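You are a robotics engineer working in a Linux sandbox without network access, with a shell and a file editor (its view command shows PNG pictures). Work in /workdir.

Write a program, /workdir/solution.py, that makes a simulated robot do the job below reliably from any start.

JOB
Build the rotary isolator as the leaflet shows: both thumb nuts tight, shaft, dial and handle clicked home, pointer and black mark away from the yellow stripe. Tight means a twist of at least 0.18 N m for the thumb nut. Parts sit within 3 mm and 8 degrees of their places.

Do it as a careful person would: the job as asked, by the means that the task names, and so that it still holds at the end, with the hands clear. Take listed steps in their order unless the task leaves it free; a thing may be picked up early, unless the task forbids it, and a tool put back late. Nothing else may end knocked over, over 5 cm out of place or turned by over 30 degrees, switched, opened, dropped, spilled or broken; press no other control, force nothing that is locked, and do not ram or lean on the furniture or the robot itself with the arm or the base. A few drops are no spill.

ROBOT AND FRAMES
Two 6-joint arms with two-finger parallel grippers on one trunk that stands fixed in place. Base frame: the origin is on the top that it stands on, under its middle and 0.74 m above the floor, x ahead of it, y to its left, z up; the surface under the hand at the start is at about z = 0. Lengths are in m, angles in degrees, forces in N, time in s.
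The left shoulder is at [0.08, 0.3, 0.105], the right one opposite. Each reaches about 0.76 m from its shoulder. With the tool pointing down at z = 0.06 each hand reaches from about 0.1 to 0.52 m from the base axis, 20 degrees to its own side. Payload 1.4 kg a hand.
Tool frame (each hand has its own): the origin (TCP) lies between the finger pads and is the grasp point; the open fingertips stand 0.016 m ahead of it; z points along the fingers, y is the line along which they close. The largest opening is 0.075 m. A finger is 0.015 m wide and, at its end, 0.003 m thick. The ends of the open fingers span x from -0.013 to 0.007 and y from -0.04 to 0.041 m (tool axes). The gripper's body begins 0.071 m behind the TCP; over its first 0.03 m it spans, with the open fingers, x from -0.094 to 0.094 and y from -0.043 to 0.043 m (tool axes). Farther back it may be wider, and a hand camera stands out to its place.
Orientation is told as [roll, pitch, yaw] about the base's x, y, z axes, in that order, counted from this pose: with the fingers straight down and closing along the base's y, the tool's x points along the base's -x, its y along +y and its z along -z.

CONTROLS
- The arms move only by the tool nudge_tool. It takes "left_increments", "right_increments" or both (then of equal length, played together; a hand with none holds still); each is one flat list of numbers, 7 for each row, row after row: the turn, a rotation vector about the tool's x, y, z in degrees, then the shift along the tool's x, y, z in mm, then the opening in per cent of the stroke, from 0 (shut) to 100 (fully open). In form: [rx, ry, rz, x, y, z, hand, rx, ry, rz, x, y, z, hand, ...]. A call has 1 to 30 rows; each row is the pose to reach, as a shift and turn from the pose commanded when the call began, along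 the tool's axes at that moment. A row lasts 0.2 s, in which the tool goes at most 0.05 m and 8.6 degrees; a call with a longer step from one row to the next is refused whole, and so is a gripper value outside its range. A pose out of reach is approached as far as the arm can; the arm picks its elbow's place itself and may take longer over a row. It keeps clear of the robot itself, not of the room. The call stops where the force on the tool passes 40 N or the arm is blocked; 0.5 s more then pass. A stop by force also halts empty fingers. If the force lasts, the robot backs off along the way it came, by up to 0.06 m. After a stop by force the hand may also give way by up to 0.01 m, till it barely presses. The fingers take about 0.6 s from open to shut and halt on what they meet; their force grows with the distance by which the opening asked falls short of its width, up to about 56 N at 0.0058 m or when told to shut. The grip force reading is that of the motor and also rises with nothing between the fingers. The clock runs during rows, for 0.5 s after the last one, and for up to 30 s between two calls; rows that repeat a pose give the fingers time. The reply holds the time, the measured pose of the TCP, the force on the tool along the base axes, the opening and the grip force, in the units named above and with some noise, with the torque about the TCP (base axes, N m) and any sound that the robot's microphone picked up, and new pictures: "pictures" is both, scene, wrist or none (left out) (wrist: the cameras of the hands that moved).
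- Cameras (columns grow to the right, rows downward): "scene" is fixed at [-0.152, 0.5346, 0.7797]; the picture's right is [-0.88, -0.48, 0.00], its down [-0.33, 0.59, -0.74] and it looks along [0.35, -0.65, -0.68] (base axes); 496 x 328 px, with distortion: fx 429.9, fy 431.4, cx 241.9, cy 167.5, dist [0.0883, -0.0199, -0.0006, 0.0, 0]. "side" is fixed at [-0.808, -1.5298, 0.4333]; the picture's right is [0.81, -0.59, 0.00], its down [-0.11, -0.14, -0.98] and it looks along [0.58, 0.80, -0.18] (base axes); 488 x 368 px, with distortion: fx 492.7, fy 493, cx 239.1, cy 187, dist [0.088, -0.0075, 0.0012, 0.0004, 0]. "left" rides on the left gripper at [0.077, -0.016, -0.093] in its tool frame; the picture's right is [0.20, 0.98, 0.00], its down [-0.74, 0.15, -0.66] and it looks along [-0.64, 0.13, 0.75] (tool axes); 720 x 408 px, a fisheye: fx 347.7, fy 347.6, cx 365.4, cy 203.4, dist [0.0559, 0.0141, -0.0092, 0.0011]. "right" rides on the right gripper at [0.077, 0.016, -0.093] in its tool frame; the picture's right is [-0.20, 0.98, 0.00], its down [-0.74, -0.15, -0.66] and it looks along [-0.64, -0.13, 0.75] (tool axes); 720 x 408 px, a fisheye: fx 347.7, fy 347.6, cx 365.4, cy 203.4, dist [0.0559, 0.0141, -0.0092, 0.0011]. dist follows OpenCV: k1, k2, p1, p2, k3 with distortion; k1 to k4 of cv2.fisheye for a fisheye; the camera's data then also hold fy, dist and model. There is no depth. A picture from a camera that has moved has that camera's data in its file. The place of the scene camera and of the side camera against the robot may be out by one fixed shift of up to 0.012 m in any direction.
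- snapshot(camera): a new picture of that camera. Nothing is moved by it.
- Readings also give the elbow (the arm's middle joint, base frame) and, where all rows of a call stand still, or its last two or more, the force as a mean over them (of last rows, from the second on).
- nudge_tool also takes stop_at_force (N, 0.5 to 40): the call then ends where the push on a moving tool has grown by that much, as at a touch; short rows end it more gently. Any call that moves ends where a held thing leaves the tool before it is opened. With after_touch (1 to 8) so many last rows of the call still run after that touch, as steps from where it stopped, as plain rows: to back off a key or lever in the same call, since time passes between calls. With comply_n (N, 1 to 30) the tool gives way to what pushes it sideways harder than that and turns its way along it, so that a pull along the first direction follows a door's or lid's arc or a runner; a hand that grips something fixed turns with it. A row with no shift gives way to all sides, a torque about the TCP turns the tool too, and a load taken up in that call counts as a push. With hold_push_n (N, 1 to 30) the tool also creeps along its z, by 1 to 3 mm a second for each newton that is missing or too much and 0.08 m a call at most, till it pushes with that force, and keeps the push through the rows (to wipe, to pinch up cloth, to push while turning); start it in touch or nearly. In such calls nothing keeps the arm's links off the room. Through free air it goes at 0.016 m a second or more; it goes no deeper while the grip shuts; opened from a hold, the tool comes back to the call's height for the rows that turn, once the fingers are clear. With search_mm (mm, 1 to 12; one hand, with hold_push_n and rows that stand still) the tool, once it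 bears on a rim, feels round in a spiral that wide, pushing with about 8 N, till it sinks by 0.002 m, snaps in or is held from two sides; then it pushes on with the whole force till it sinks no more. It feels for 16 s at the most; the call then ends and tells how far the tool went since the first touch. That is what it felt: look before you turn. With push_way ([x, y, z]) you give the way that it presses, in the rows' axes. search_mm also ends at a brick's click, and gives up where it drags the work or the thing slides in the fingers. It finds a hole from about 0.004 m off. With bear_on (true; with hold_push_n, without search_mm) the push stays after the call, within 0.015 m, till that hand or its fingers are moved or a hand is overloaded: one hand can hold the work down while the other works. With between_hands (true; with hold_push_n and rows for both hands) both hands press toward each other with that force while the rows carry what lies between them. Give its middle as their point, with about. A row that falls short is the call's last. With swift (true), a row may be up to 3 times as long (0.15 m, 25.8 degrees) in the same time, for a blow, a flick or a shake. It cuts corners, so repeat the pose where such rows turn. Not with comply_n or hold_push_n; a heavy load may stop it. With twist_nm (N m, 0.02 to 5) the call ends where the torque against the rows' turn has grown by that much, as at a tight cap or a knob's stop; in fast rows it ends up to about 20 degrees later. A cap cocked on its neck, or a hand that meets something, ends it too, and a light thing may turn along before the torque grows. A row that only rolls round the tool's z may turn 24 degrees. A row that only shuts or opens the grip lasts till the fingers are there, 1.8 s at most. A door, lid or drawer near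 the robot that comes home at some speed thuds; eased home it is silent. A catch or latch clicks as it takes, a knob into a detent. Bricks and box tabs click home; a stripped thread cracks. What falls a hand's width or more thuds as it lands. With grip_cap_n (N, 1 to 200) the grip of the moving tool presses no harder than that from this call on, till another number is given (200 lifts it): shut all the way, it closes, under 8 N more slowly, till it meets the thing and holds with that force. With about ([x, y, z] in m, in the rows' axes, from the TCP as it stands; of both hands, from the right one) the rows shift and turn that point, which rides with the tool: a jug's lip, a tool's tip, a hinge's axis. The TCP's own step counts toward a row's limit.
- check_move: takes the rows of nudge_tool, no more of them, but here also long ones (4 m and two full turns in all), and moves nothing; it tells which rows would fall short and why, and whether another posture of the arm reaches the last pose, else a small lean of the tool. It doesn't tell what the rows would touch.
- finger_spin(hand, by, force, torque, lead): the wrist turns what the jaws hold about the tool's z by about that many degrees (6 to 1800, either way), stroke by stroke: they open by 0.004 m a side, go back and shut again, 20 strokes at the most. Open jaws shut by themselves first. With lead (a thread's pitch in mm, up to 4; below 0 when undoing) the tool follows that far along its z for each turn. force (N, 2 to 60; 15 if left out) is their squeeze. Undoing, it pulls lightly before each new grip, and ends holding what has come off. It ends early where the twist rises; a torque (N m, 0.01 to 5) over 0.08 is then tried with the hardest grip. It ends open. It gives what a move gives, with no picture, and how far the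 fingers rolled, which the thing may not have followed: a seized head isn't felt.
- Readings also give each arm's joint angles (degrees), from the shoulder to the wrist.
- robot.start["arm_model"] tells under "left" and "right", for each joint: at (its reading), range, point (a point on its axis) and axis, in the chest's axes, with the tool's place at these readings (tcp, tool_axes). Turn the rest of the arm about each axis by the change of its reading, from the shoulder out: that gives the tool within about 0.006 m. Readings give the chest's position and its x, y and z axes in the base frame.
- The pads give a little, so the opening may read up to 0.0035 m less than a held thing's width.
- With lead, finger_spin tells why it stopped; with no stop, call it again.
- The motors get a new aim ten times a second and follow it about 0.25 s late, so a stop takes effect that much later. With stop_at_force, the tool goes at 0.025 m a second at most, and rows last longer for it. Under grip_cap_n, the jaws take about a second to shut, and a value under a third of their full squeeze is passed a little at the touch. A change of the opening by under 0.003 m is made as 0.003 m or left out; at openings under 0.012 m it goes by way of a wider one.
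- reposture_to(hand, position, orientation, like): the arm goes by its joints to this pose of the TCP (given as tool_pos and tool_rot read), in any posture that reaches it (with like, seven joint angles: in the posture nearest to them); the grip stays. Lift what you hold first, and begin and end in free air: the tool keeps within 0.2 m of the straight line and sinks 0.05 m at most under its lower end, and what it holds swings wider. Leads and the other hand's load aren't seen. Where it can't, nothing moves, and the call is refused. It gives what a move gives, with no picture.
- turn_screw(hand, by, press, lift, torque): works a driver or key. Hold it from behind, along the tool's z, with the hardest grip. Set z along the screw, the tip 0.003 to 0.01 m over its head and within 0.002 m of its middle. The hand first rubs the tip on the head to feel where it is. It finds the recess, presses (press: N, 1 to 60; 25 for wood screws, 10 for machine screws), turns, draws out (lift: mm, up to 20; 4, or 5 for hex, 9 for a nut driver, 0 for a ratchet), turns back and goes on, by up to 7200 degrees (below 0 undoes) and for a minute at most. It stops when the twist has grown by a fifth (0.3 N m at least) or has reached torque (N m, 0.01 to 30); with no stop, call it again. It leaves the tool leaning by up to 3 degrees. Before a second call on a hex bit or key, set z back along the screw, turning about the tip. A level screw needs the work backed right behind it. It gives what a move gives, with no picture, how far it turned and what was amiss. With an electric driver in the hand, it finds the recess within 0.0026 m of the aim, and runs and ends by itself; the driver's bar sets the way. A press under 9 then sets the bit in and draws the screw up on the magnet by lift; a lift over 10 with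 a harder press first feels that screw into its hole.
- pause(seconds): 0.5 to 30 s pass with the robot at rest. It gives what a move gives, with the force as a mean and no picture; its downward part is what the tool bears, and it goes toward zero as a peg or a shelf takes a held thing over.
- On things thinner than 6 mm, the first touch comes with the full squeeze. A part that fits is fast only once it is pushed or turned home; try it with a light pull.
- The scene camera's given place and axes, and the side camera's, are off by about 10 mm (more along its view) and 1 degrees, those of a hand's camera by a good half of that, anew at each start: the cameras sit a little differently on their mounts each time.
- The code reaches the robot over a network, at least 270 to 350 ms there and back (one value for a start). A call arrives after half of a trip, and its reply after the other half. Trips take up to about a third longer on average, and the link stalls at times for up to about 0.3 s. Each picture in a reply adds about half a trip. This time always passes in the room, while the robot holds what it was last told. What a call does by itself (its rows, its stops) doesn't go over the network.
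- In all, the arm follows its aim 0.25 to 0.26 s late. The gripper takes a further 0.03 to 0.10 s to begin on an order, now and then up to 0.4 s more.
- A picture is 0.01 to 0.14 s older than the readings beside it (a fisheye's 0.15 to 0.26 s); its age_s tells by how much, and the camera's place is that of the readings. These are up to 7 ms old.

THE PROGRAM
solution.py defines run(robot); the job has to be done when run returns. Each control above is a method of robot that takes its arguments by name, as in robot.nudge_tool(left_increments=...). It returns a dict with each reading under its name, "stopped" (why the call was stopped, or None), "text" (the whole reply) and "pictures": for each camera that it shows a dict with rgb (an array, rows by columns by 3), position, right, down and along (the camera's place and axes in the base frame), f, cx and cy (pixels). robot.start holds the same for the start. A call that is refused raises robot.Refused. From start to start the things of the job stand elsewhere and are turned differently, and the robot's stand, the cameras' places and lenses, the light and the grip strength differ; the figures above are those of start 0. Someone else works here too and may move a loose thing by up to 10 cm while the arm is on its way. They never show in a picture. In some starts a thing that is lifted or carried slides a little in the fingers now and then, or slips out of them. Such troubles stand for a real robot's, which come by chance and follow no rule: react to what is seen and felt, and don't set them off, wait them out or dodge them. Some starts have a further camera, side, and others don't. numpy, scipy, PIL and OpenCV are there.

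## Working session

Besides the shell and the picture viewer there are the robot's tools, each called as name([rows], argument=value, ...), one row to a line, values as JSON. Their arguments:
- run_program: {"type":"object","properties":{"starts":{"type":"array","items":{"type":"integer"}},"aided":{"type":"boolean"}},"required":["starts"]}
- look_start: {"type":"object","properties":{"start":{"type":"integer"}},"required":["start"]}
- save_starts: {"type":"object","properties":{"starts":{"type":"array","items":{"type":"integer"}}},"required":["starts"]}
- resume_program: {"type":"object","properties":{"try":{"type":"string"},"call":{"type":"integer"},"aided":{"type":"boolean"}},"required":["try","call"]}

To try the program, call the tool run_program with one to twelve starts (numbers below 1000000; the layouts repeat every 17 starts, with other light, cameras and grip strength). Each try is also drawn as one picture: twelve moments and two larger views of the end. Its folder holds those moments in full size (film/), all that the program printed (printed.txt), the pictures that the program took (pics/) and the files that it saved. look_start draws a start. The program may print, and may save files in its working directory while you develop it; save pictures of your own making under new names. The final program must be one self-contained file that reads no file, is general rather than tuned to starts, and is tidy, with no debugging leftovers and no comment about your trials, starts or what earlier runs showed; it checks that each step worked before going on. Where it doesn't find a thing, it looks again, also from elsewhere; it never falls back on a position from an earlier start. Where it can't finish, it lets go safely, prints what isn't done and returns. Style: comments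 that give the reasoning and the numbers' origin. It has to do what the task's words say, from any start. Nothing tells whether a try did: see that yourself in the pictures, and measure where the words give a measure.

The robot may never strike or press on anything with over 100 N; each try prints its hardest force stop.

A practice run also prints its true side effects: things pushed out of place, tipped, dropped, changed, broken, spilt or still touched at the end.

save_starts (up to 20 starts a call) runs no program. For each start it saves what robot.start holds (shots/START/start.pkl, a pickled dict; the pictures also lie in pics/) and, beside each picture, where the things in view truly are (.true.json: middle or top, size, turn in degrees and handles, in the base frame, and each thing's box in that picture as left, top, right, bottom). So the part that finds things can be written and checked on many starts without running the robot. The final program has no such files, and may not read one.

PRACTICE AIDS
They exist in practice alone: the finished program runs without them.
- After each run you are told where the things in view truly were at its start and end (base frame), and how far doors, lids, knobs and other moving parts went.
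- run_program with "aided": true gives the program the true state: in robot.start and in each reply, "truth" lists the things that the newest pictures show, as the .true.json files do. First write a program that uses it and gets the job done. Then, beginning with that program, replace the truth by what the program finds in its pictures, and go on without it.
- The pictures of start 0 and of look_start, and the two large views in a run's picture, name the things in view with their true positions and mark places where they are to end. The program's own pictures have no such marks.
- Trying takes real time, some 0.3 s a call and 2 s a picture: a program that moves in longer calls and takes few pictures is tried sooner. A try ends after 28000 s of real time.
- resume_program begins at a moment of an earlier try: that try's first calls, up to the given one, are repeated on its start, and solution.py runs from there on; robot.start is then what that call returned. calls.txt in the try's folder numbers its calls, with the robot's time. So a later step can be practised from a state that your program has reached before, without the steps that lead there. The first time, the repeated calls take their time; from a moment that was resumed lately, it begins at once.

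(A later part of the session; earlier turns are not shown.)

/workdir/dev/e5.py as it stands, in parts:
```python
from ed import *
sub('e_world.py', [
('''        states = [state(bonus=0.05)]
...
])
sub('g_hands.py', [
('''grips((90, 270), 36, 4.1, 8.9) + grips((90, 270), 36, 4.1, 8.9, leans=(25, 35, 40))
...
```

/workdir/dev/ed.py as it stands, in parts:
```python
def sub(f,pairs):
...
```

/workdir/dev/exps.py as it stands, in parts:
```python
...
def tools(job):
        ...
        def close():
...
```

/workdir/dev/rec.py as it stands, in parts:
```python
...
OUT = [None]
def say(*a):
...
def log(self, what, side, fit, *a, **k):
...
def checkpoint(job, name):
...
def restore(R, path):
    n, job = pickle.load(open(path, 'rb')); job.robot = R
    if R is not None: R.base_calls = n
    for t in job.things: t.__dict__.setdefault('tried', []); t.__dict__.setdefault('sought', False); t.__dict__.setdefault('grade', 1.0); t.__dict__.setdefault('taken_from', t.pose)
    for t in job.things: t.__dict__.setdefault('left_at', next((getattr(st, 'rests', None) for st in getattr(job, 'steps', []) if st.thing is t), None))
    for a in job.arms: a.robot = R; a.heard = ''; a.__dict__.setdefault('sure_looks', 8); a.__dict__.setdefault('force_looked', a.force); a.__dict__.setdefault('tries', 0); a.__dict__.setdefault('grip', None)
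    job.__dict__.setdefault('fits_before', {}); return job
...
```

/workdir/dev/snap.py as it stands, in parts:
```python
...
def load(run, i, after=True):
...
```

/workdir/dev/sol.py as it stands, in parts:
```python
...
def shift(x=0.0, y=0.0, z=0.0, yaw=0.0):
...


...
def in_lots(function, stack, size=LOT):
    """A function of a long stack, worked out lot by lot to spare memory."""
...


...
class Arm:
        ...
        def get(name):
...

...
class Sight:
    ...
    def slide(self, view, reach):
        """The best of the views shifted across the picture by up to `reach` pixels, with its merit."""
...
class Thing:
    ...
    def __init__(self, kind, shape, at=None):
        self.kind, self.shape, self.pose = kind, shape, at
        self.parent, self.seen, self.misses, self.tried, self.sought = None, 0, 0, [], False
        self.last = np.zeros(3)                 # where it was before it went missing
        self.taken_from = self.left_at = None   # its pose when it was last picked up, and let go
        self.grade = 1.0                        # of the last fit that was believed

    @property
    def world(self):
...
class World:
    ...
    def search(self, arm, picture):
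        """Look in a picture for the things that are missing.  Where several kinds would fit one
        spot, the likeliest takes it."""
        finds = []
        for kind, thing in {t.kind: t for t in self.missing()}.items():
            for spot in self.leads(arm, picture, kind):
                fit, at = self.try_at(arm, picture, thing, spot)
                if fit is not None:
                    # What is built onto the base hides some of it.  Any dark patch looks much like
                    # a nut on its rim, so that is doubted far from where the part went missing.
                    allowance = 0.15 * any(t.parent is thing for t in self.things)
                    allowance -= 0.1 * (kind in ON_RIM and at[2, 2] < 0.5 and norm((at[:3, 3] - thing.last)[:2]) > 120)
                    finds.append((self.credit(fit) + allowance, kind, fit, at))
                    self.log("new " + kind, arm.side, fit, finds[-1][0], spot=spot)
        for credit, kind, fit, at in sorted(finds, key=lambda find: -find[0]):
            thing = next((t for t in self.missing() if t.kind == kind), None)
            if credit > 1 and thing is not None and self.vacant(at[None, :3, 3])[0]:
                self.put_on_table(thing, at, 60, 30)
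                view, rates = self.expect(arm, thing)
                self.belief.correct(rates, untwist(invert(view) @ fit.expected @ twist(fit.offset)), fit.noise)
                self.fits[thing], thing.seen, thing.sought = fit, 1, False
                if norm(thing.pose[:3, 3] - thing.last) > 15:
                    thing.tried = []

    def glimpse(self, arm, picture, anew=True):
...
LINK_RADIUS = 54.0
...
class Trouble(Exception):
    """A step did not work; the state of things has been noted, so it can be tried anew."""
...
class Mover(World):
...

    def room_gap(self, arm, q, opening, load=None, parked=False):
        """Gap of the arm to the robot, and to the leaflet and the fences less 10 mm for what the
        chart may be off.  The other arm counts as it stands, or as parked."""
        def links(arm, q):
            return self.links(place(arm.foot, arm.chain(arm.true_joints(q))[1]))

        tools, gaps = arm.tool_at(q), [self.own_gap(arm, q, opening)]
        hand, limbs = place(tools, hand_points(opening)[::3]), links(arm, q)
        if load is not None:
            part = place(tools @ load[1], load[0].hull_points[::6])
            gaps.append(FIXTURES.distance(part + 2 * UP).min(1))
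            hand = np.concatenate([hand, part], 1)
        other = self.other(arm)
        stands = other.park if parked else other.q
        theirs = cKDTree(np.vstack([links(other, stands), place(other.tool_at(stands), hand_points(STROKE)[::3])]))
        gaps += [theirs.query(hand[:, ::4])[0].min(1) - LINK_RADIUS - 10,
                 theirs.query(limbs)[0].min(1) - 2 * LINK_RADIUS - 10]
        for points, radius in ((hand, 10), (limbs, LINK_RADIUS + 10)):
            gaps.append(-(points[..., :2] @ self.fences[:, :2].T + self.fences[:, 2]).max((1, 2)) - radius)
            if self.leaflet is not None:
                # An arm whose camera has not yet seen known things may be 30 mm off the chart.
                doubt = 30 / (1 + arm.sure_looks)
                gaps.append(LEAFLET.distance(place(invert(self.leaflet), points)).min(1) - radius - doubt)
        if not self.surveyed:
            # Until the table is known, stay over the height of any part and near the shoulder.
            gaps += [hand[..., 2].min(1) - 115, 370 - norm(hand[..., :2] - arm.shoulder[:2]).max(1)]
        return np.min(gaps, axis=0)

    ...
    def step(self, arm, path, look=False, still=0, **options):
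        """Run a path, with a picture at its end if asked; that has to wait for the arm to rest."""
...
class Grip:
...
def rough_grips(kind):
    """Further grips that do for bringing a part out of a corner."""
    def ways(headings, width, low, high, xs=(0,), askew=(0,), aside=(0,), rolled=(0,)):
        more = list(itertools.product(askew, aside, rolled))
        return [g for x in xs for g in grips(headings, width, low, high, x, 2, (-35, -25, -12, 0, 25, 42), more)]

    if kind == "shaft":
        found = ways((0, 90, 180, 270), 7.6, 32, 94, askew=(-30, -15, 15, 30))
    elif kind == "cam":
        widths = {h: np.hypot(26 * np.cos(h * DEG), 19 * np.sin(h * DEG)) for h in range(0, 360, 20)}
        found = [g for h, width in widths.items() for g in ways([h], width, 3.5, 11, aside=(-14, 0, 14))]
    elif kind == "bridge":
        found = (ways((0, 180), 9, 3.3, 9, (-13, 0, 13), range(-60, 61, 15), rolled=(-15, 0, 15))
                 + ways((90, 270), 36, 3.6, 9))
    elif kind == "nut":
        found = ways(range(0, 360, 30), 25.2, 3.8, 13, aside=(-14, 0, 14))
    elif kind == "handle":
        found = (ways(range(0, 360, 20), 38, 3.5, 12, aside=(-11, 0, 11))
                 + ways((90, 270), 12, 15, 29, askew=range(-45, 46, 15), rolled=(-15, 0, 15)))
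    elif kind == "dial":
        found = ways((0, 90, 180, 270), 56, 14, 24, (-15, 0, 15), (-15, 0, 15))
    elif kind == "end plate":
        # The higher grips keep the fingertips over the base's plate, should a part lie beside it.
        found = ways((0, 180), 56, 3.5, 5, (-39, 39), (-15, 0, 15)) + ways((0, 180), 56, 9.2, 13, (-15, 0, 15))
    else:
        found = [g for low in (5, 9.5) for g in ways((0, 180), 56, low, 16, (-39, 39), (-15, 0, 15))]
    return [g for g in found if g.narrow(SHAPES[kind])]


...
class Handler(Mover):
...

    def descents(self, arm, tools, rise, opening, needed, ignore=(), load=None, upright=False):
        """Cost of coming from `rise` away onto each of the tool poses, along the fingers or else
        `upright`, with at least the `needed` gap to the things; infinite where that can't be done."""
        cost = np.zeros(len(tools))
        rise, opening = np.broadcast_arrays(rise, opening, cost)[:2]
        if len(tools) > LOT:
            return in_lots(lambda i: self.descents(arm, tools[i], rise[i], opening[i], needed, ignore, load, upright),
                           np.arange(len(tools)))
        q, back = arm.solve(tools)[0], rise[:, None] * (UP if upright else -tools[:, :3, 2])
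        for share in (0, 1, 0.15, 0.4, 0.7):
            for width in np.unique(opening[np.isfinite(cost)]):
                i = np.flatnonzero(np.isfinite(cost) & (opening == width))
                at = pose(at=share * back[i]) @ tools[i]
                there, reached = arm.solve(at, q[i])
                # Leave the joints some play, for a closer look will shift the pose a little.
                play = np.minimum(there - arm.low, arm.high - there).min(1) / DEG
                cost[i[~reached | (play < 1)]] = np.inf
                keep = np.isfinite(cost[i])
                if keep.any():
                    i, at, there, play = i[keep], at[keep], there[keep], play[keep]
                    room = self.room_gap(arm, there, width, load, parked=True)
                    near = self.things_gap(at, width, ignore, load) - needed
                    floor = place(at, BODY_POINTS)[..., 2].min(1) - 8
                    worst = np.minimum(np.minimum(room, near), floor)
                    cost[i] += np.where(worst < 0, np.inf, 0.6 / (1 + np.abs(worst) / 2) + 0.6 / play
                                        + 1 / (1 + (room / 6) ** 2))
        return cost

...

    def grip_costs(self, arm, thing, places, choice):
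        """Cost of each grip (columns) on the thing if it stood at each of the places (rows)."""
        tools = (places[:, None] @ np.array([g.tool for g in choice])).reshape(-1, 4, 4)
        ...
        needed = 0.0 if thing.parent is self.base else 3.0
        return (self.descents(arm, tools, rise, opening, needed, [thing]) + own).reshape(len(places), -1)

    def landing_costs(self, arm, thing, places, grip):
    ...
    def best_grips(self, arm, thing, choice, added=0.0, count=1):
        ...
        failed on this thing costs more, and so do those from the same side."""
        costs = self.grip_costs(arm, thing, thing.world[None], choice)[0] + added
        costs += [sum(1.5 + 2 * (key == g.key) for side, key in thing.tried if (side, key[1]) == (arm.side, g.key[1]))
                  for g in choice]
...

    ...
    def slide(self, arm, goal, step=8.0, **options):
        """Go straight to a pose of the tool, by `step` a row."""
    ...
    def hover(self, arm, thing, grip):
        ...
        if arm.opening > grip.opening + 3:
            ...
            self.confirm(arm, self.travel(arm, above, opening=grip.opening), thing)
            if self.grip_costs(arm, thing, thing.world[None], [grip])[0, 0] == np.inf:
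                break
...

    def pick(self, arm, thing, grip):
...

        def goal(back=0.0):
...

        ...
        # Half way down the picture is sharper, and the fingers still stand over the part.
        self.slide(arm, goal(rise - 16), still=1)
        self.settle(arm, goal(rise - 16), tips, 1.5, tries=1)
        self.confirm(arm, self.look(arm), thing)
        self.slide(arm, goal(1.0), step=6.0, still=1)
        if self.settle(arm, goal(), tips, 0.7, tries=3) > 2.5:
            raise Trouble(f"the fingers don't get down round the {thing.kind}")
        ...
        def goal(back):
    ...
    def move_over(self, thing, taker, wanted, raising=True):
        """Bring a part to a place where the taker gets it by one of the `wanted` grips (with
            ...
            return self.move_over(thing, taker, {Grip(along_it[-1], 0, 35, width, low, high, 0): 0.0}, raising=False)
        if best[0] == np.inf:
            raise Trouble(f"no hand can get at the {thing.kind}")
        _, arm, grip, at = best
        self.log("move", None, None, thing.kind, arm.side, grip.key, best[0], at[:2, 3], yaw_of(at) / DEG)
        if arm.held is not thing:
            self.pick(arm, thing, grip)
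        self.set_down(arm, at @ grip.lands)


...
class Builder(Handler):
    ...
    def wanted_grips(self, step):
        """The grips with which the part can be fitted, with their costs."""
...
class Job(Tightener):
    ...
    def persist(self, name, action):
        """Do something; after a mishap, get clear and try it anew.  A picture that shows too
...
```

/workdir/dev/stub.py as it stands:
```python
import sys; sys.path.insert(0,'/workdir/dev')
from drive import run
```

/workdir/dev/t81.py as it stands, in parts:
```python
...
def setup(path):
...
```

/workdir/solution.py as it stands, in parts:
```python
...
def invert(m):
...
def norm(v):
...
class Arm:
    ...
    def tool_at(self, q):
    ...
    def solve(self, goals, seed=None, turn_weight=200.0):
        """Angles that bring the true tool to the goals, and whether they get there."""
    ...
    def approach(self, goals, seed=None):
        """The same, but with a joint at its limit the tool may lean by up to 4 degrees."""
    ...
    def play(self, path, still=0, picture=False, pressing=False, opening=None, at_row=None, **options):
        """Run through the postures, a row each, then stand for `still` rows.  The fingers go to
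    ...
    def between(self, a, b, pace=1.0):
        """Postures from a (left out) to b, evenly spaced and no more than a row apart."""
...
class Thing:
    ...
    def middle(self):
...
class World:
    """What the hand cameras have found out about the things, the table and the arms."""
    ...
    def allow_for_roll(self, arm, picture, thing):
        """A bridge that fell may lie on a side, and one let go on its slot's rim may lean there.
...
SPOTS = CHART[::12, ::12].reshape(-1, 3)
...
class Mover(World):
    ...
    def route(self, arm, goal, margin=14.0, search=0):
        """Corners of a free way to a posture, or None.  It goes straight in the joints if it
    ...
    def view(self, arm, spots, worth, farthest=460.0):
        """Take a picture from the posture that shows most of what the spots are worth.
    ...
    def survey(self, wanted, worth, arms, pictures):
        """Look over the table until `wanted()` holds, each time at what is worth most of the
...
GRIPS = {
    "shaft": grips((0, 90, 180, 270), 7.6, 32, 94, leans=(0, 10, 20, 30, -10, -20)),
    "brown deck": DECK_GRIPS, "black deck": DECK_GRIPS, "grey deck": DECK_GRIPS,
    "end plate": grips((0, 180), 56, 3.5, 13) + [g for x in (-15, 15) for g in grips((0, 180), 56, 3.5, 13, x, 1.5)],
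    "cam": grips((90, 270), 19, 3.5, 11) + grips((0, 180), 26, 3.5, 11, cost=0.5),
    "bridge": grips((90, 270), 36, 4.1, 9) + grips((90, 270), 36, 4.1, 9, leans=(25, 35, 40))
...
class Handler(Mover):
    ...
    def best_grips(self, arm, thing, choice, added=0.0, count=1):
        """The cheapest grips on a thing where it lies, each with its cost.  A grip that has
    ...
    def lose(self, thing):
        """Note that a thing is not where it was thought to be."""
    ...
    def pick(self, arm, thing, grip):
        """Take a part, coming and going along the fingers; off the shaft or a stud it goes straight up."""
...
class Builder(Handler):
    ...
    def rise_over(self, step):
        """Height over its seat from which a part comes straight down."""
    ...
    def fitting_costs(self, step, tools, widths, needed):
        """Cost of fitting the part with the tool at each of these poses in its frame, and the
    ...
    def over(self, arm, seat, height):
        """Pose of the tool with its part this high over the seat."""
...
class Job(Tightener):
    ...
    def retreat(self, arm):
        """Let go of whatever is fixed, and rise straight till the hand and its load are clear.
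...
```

```bash
cd /workdir/dev; export OMP_NUM_THREADS=1 OPENBLAS_NUM_THREADS=1; cat ed.py; cat > /tmp/e.py <<'E'
from ed import *
sub('e_world.py', [("""        self.grade = 1.0                        # of the last fit that was believed
""", """        self.grade = 1.0                        # of the last fit that was believed
        self.leeway = 0.0                       # by how much a hand may cut its margins to get it
""")])
sub('f_moves.py', [("""    def room_gap(self, arm, q, opening, load=None, parked=False):
        \"\"\"Gap of the arm to the robot, and to the leaflet and the fences less 10 mm for what the
        chart may be off.  The other arm counts as it stands, or as parked.\"\"\"
""", """    def room_gap(self, arm, q, opening, load=None, parked=False, leeway=0.0):
        \"\"\"Gap of the arm to the robot, and to the leaflet and the fences less 10 mm for what the
        chart may be off, plus any leeway.  The other arm counts as it stands, or as parked.\"\"\"
"""),
("""        for points, radius in ((hand, 10), (limbs, LINK_RADIUS + 10)):
""", """        for points, radius in ((hand, 10 - leeway), (limbs, LINK_RADIUS + 10 - leeway)):
""")])
sub('g_hands.py', [("""        found = ways(range(0, 360, 30), 25.2, 3.8, 13, aside=(-14, 0, 14))
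""", """        found = ways(range(0, 360, 15), 25.2, 3.8, 13, aside=(-14, 0, 14))
"""),
("""    def descents(self, arm, tools, rise, opening, needed, ignore=(), load=None, upright=False):
""", """    def descents(self, arm, tools, rise, opening, needed, ignore=(), load=None, upright=False, leeway=0.0):
"""),
("""            return in_lots(lambda i: self.descents(arm, tools[i], rise[i], opening[i], needed, ignore, load, upright),
                           np.arange(len(tools)))
""", """            return in_lots(lambda i: self.descents(arm, tools[i], rise[i], opening[i], needed, ignore, load, upright,
                                                   leeway), np.arange(len(tools)))
"""),
("""room = self.room_gap(arm, there, width, load, parked=True)""", """room = self.room_gap(arm, there, width, load, parked=True, leeway=leeway)"""),
("""        return (self.descents(arm, tools, rise, opening, needed, [thing]) + own).reshape(len(places), -1)
""", """        costs = self.descents(arm, tools, rise, opening, needed, [thing], leeway=leeway) + own
        return costs.reshape(len(places), -1)
"""),
("""    def grip_costs(self, arm, thing, places, choice):
""", """    def grip_costs(self, arm, thing, places, choice, leeway=0.0):
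"""),
("""costs = self.grip_costs(arm, thing, thing.world[None], choice)[0] + added""", """costs = self.grip_costs(arm, thing, thing.world[None], choice, thing.leeway)[0] + added"""),
("""if self.grip_costs(arm, thing, thing.world[None], [grip])[0, 0] == np.inf:""", """if self.grip_costs(arm, thing, thing.world[None], [grip], thing.leeway)[0, 0] == np.inf:"""),
("""        self.slide(arm, goal(rise - 16), still=1)
""", """        gently = {"stop_at_force": 16} if thing.leeway else {}
        self.slide(arm, goal(rise - 16), still=1, **gently)
"""),
("""        self.slide(arm, goal(1.0), step=6.0, still=1)
""", """        self.slide(arm, goal(1.0), step=6.0, still=1, **gently)
"""),
("""            thing.tried = []
        except NoWay:""", """            thing.tried, thing.leeway = [], 0.0
        except NoWay:"""),
("""        if best[0] == np.inf:
            raise Trouble(f"no hand can get at the {thing.kind}")
""", """        if best[0] == np.inf:
            # For a part at the table's edge or at the leaflet, the next tries give up the 10 mm
            # margin, and at last as much again, feeling their way.
            thing.leeway = min(thing.leeway + 10, 20)
            raise Trouble(f"no hand can get at the {thing.kind}")
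""")])
E
PYTHONPATH=. python /tmp/e.py; sed -i "s/t.__dict__.setdefault('tried', \[\]);/t.__dict__.setdefault('tried', []); t.__dict__.setdefault('leeway', 0.0);/" rec.py; bash build.sh; cat > t82.py <<'E'
import sys, pickle, time, rec, t81
from sol import *
cases = pickle.load(open(f'/tmp/hard{sys.argv[1]}.pkl', 'rb'))
if sys.argv[1] == '1': cases.append(('052_start133', 12, shift(321, -642)))
for path, k, at in cases:
    job, R, order = t81.setup(path); thing = order[k]; t0 = time.time(); name = f'/tmp/h{sys.argv[1]}.txt'; rec.OUT[0] = open(name, 'w')
    for t in order[:k]: t.pose = None
    thing.pose = at; step = job.steps[k]; job.ATTEMPTS = 5
    import io, contextlib
    with contextlib.redirect_stdout(io.StringIO()):
        try: job.persist(step.kind, lambda: job.move_over(thing, job.fitter, job.wanted_grips(step))); r = 'ok'
        except Trouble as e: r = 'FAIL'
    rec.OUT[0].close()
    print(path, thing.kind, at[:2, 3].round(), r, f'{time.time() - t0:.0f}s', [l[7:50].strip() for l in open(name) if l.startswith(('move', 'TROUBLE'))][:5], flush=True)
E
for i in 0 1; do timeout 560 python t82.py $i > /tmp/mc$i.txt 2>&1 & done; wait; cat /tmp/mc0.txt /tmp/mc1.txt | sed 's/no hand can get at the/x/g' | cut -c1-200
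```

```text
def sub(f,pairs):
    s=open('/workdir/dev/src/'+f).read()
    for a,b in pairs:
        assert s.count(a)==1,(f,a,s.count(a))
        s=s.replace(a,b)
    open('/workdir/dev/src/'+f,'w').write(s)
def cut(f,a,b,new):
    s=open('/workdir/dev/src/'+f).read(); i=s.index(a); j=s.index(b,i) if b else len(s)
    open('/workdir/dev/src/'+f,'w').write(s[:i]+new+s[j:])
048_start121 nut [ 175. -643.] ok 22s ['x nut', 'ut right (0, 75, 42, 0, 0, 0) 10.61 [ 208.']
048_start112 handle [ 139. -312.] FAIL 35s ['x handle', 'x handle', 'x handle', 'x handle', 'x handle']
043_start80 nut [ 655. -188.] ok 24s ['x nut', 'ut right (0, 165, 42, 0, 0, 0) 13.24 [ 499.']
043_start80 nut [ 660. -191.] ok 25s ['x nut', 'ut right (0, 240, 42, 0, 0, 0) 12.3 [ 478.']
052_start133 cam [ 125. -333.] FAIL 24s ['x cam', 'x cam', 'x cam', 'x cam', 'x cam']
052_start133 nut [ 317. -645.] ok 23s ['x nut', 'ut right (0, 105, 42, 0, 0, 0) 11.0 [ 316.']
048_start120 shaft [ 142. -248.] FAIL 11s ['x shaft', 'x shaft', 'x shaft', 'x shaft', 'x shaft']
048_start120 shaft [ 148. -268.] FAIL 11s ['x shaft', 'x shaft', 'x shaft', 'x shaft', 'x shaft']
048_start122 black deck [523.  56.] ok 8s ['x black deck', 'lack deck right (39, 180, 42, -15, 0, 0) 13']
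048_start122 nut [ 338. -725.] ok 26s ['x nut', 'ut right (0, 90, 42, 0, 0, 0) 10.97 [ 325.']
048_start115 nut [ 348. -704.] ok 26s ['x nut', 'ut right (0, 60, 42, 0, 0, 0) 10.57 [ 265.']
052_start133 nut [ 321. -642.] ok 23s ['x nut', 'ut right (0, 90, 42, 0, 0, 0) 10.74 [ 301.']
```

```bash
cd /workdir/dev; export OMP_NUM_THREADS=1; cat > t83.py <<'E'
import glob, pickle, numpy as np
np.set_printoptions(precision=0, suppress=True)
for f in sorted(glob.glob('/workdir/runs/*/log.pkl')):
    try: log = pickle.load(open(f, 'rb'))
    except Exception: continue
    for i, (n, kw, o) in enumerate(log):
        if o.get('stopped') and 'left the tool' in str(o['stopped']):
            side = 'left' if 'left_increments' in kw else 'right'
            j = max(k for k in range(i) if any(key.endswith('increments') and v[-1] == 0 and v[6] > 0 for key, v in log[k][1].items()) and log[k][0] == 'nudge_tool') if i > 3 else 0
            print(f.split('/')[3], i, side, np.array(o[side + '_tool_pos']) * 1000, 'from', np.array(log[j][2][side + '_tool_pos']) * 1000, 'w', round(log[j][2][side + '_width'] * 1000), 'dt', round(o['clock'] - log[j][2]['clock'], 1), str(o['stopped'])[8:18], len(kw[side + '_increments']) // 7)
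E
python t83.py; grep -n "def lay" -A28 exps.py | head -70
```

```text
166:def lay(job, R):
167-    """drop the shaft on purpose, then recover"""
168-    step, arm = job.steps[0], job.fitter
169-    job.persist('get', lambda: job.fetch(step)); thing = arm.held
170-    rng = np.random.default_rng(int(arm.q[0] * 1e6) % 1000)
171-    for _ in range(60):
172-        places = job.free_places(thing)
173-        at = rng.choice(places)
174-        if min(job.part_gap((invert(o.world) @ at @ shift(x=s))[None], thing.shape, o.shape)[0] for o in job.found() if o is not thing for s in (-60, 0, 60)) < 20: continue
175-        goal = at @ shift(z=30) @ pose((0, 28 * DEG, 0)) @ invert(thing.pose)
176-        q, ok = arm.approach(goal)
177-        if ok and job.gap(arm, q[None])[0] > 10: break
178-    job.travel(arm, goal)
179-    arm.play(arm.q[None], still=5, opening=40.0); job.lose(thing); rec.say('DROPPED', at[:2, 3])
180-    job.slide(arm, shift(z=60) @ arm.tool)
181-    job.persist('shaft', lambda: job.carry_out(step)); job.done += 1
182-    job.wind_up()
183-def refit(job, R):
184-    """every part that is not snapped is taken off the base again once, and fitted anew"""
185-    for step in job.steps:
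186-        if step.kind in ('brown deck', 'grey deck', 'cam', 'end plate', 'nut') and job.done not in (5, 12):
187-            job.take_stock()
188-            job.persist(step.kind, lambda: job.fit(job.fitter, step, job.fetch(step)))
189-            job.look(job.fitter); step.thing = None; rec.say('REFIT', step.kind)
190-        job.persist(step.kind, lambda: job.carry_out(step)); job.done += 1; rec.checkpoint(job, f'{job.done}')
191-    job.wind_up()
192:def layrim(job, R):
193-    """stand a nut and a cam on their rims on purpose, then recover"""
194-    arm = job.fitter
195-    for kind, width in (('nut', 25.2), ('cam', 26)):
196-        heads = range(0, 360, 30) if kind == 'nut' else (0, 180)
197-        choice = [Grip(0, h, lean, width, 3.2, 11, 0) for h in heads for lean in (38, 42)]
198-        options = [(c, i, t, g) for i, t in enumerate(job.unbuilt(kind)) for c, g in job.best_grips(arm, t, choice)]
199-        if not options:
200-            thing = job.loose_part(kind); job.persist('m', lambda: job.move_over(thing, arm, {g: 0.0 for g in choice}))
201-            options = [(c, 0, thing, g) for c, g in job.best_grips(arm, thing, choice)]
202-        _, _, thing, grip = min(options, key=lambda o: o[:2])
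203-        job.persist('pick', lambda: job.pick(arm, thing, grip))
204-        h = grip.key[1] * DEG
205-        grip.held = invert(thing.pose)
206-        places = job.free_places(thing)
207-        for up in (0, 3, 6, 9, 12, 15, 20):
208-            grip.lands = pose((0, -80 * DEG, 0)) @ shift(yaw=-h); grip.lands[2, 3] -= place(grip.lands, thing.shape.corners)[:, 2].min() - up
209-            costs = job.landing_costs(arm, thing, places, grip) + norm(places[:, :3, 3] - job.base.middle) / 100
210-            if costs.min() < np.inf: break
211-        rec.say('LAY', kind, grip.key, costs.min(), up)
212-        try: job.set_down(arm, places[costs.argmin()] @ grip.lands)
213-        except Trouble as e: rec.say('lay:', str(e))
214-        if thing.pose is not None: job.lose(thing)
215-        job.retreat(arm); job.take_stock(); rec.say('FOUND', kind, thing.pose is not None and thing.pose[2, 2]); rec.checkpoint(job, kind)
216-        step = next(s for s in job.steps if s.kind == kind)
217-        def up():
218-            for _ in range(3):
219-                job.take_stock(); job.insist_on(kind, lambda: thing.pose is not None)
220-                if thing.toppled or thing.parent: job.move_over(thing, job.fitter, job.wanted_grips(step))
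Traceback (most recent call last):
  File "/workdir/dev/t83.py", line 6, in <module>
    for i, (n, kw, o) in enumerate(log):
           ^^^^^^^^^^
ValueError: too many values to unpack (expected 3)
```

```bash
cd /workdir/dev; export OMP_NUM_THREADS=1; sed -i "s/    for i, (n, kw, o) in enumerate(log):/    if len(log[0]) != 3 or len(log[-1]) != 3: continue\n    for i, (n, kw, o) in enumerate(log):/" t83.py; python t83.py 2>&1 | tail -30; head -c 600 ../runs/051_start127/calls.txt
```

```text
028_start31 154 right [323.  15.  82.] from [285.  88.  29.] w 55 dt 5.1 in row 6 ( 21
028_start31 250 left [456. 174.  47.] from [457. 173.  23.] w 55 dt 2.1 in row 6 ( 6
028_start33 221 right [ 276. -147.   75.] from [ 184. -115.   22.] w 35 dt 32.1 in row 4 ( 5
028_start34 218 right [ 237. -373.  104.] from [ 128. -474.   23.] w 17 dt 5.2 in row 6 ( 16
036_start43 89 right [410.  -7.  42.] from [413.  -4.  19.] w 56 dt 3.0 in row 6 ( 6
036_start43 174 right [ 403. -307.   71.] from [ 414. -376.   16.] w 18 dt 5.5 in row 7 ( 30
036_start45 82 right [189. -71.  93.] from [118. -27.  23.] w 56 dt 6.5 in row 12  30
036_start49 100 right [374.  54.  48.] from [371.  61.  22.] w 55 dt 2.1 in row 6 ( 6
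036_start49 469 right [247.   1. 144.] from [151. -20.  25.] w 55 dt 7.2 in row 12  25
037_start43 92 right [292.  11.  46.] from [291.   8.  21.] w 56 dt 2.0 in row 6 ( 6
037_start55 143 right [ 194. -158.  102.] from [ 149. -168.   21.] w 18 dt 7.0 in row 17  30
037_start55 695 right [ 381. -323.  106.] from [ 353. -475.   28.] w 12 dt 6.2 in row 10  28
039_start58 250 right [ 200. -304.   50.] from [ 210. -313.   28.] w 35 dt 1.8 in row 6 ( 6
039_start62 391 right [ 157. -112.   50.] from [ 157. -113.   24.] w 35 dt 2.3 in row 6 ( 6
043_start72 71 right [218. -14.  92.] from [181. -13.  22.] w 56 dt 7.0 in row 6 ( 26
043_start72 84 right [273.   1. 110.] from [187.  -3.  24.] w 55 dt 6.9 in row 7 ( 29
043_start73 996 right [ 403. -110.  238.] from [312.  56.  24.] w 55 dt 14.0 in row 7 ( 17
043_start75 984 right [ 312. -436.   83.] from [ 237. -528.   27.] w 35 dt 5.8 in row 7 ( 30
043_start78 83 right [143. 101.  78.] from [ 88. 139.  22.] w 55 dt 6.5 in row 7 ( 30
043_start81 651 right [ 307. -241.   85.] from [ 302. -237.   91.] w 23 dt 6.2 in row 15  26
043_start86 72 right [ 317. -178.  141.] from [ 185. -240.   46.] w 7 dt 8.1 in row 12  12
Traceback (most recent call last):
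  File "/workdir/dev/t83.py", line 11, in <module>
    print(f.split('/')[3], i, side, np.array(o[side + '_tool_pos']) * 1000, 'from', np.array(log[j][2][side + '_tool_pos']) * 1000, 'w', round(log[j][2][side + '_width'] * 1000), 'dt', round(o['clock'] - log[j][2]['clock'], 1), str(o['stopped'])[8:18], len(kw[side + '_increments']) // 7)
                                                                                                                                                                                                                                                                 ~~^^^^^^^^^^^^^^^^^^^^^^
KeyError: 'right_increments'
1 1.3 s check_move
2 6.3 s nudge_tool
3 11.0 s check_move
4 14.7 s nudge_tool
5 17.3 s check_move
6 24.0 s nudge_tool
7 25.7 s check_move
8 30.5 s nudge_tool
9 32.3 s check_move
10 35.7 s nudge_tool
11 37.2 s check_move
12 44.1 s nudge_tool
13 46.2 s check_move
14 51.2 s nudge_tool
15 51.8 s check_move
16 56.2 s nudge_tool
17 57.3 s check_move
18 60.0 s nudge_tool
19 61.0 s check_move
20 63.6 s nudge_tool
21 64.9 s check_move
22 71.3 s nudge_tool
23 75.1 s nudge_tool
24 76.4 s check_move
25 79.7 s nudge_tool
26 80.7 s check_move
27 83.3 s nudge_tool
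28 84.4 s check_move
29 91.2 s nudge_tool
30
```

```bash
cd /workdir/dev; cat >> exps.py <<'E'
def drops(job, R):
    """let parts fall on the way to the base, and see whether they are found and can be taken again"""
    import time; t0 = time.time(); arm = job.fitter; job.ATTEMPTS = 3
    rng = np.random.default_rng(int(abs(arm.q[0]) * 1e7) % 100000)
    small = [t for t in job.found() if t.kind in ('nut', 'cam', 'handle', 'dial')]
    rest = [t for t in job.found() if t.kind not in ('nut', 'cam', 'handle', 'dial', 'base')]
    order = list(rng.permutation(small)) + list(rng.permutation(rest))[:4] + list(rng.permutation(small))
    out, n = [], 0
    for thing in order:
        if time.time() - t0 > 1500: break
        if thing.pose is None or thing.toppled or thing.parent is not None: continue
        step = next(s for s in job.steps if s.kind == thing.kind)
        try:
            job.retreat(arm); wanted = job.wanted_grips(step)
            best = job.best_grips(arm, thing, list(wanted), list(wanted.values()))
            if not best: continue
            job.pick(arm, thing, best[0][1])
            seat = job.fitting_costs(step, invert(thing.pose)[None], [arm.width + 1.5], -0.7)[1][0]
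            q, ok = arm.approach(job.over(arm, seat, job.rise_over(step)))
            corners = job.route(arm, q, search=100) or [arm.q, arm.solve(shift(z=40) @ arm.tool, arm.q)[0]]
            path = np.vstack([arm.between(a, b, 0.5) for a, b in zip(corners, corners[1:])])
            k = min(int(rng.integers(3, 11)), len(path) - 1)
            at = arm.tool_at(path[k]) @ thing.pose
            arm.play(path[:k + 2], still=2, opening=arm.width + 9, at_row=k)
            job.lose(thing); thing.tried = []; n += 1; rec.say('DROP', n, thing.kind, at[:3, 3].round(), best[0][1].key)
            job.retreat(arm)
            near = np.exp(-0.5 * (norm(SPOTS - thing.last * [1, 1, 0]) / 80) ** 2)
            found = job.survey(lambda: thing.pose is not None, near, job.arms, 5)
            if found and thing.kind == 'bridge':
                pic, _ = job.view(arm, thing.middle[None], np.ones(1), farthest=250)
                if pic is not None: job.allow_for_roll(arm, pic, thing)
            state = 'LOST' if not found else 'side' if thing.toppled else 'ok'
            rec.say('RESULT', n, thing.kind, state, at[:3, 3].round(), len(rec.SNAPS), thing.middle.round() if found else '', round(thing.grade, 2), round(job.fits[thing].merit, 2) if thing in job.fits else '')
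            out.append(f'{thing.kind[:4]}:{state}')
            if not found:
                job.things.remove(thing); job.things.append(thing); thing.kind_was = thing.kind; job.__dict__.setdefault('gone', []).append(thing)
                World.missing = lambda s: [t for t in s.things if t.pose is None and t not in s.__dict__.get('gone', [])]
            rec.checkpoint(job, f'd{n}')
        except (Trouble, R.Refused, ValueError) as e:
            rec.say('TROUBLE', str(e))
            if arm.held is not None:
                try: job.retreat(arm); job.move_over(arm.held, arm, {GRIPS[arm.held.kind][0]: 0.0})
                except Exception as e:
                    rec.say('TROUBLE2', str(e))
                    if arm.held is not None: break
    print(' '.join(out))
E
sed -i 's/job.things.remove(thing); job.things.append(thing); thing.kind_was = thing.kind; //' exps.py
echo '{"exp":"drops"}' > cfg.json; cp stub.py ../solution.py; python -c "import exps"
```

```text
(no output)
```

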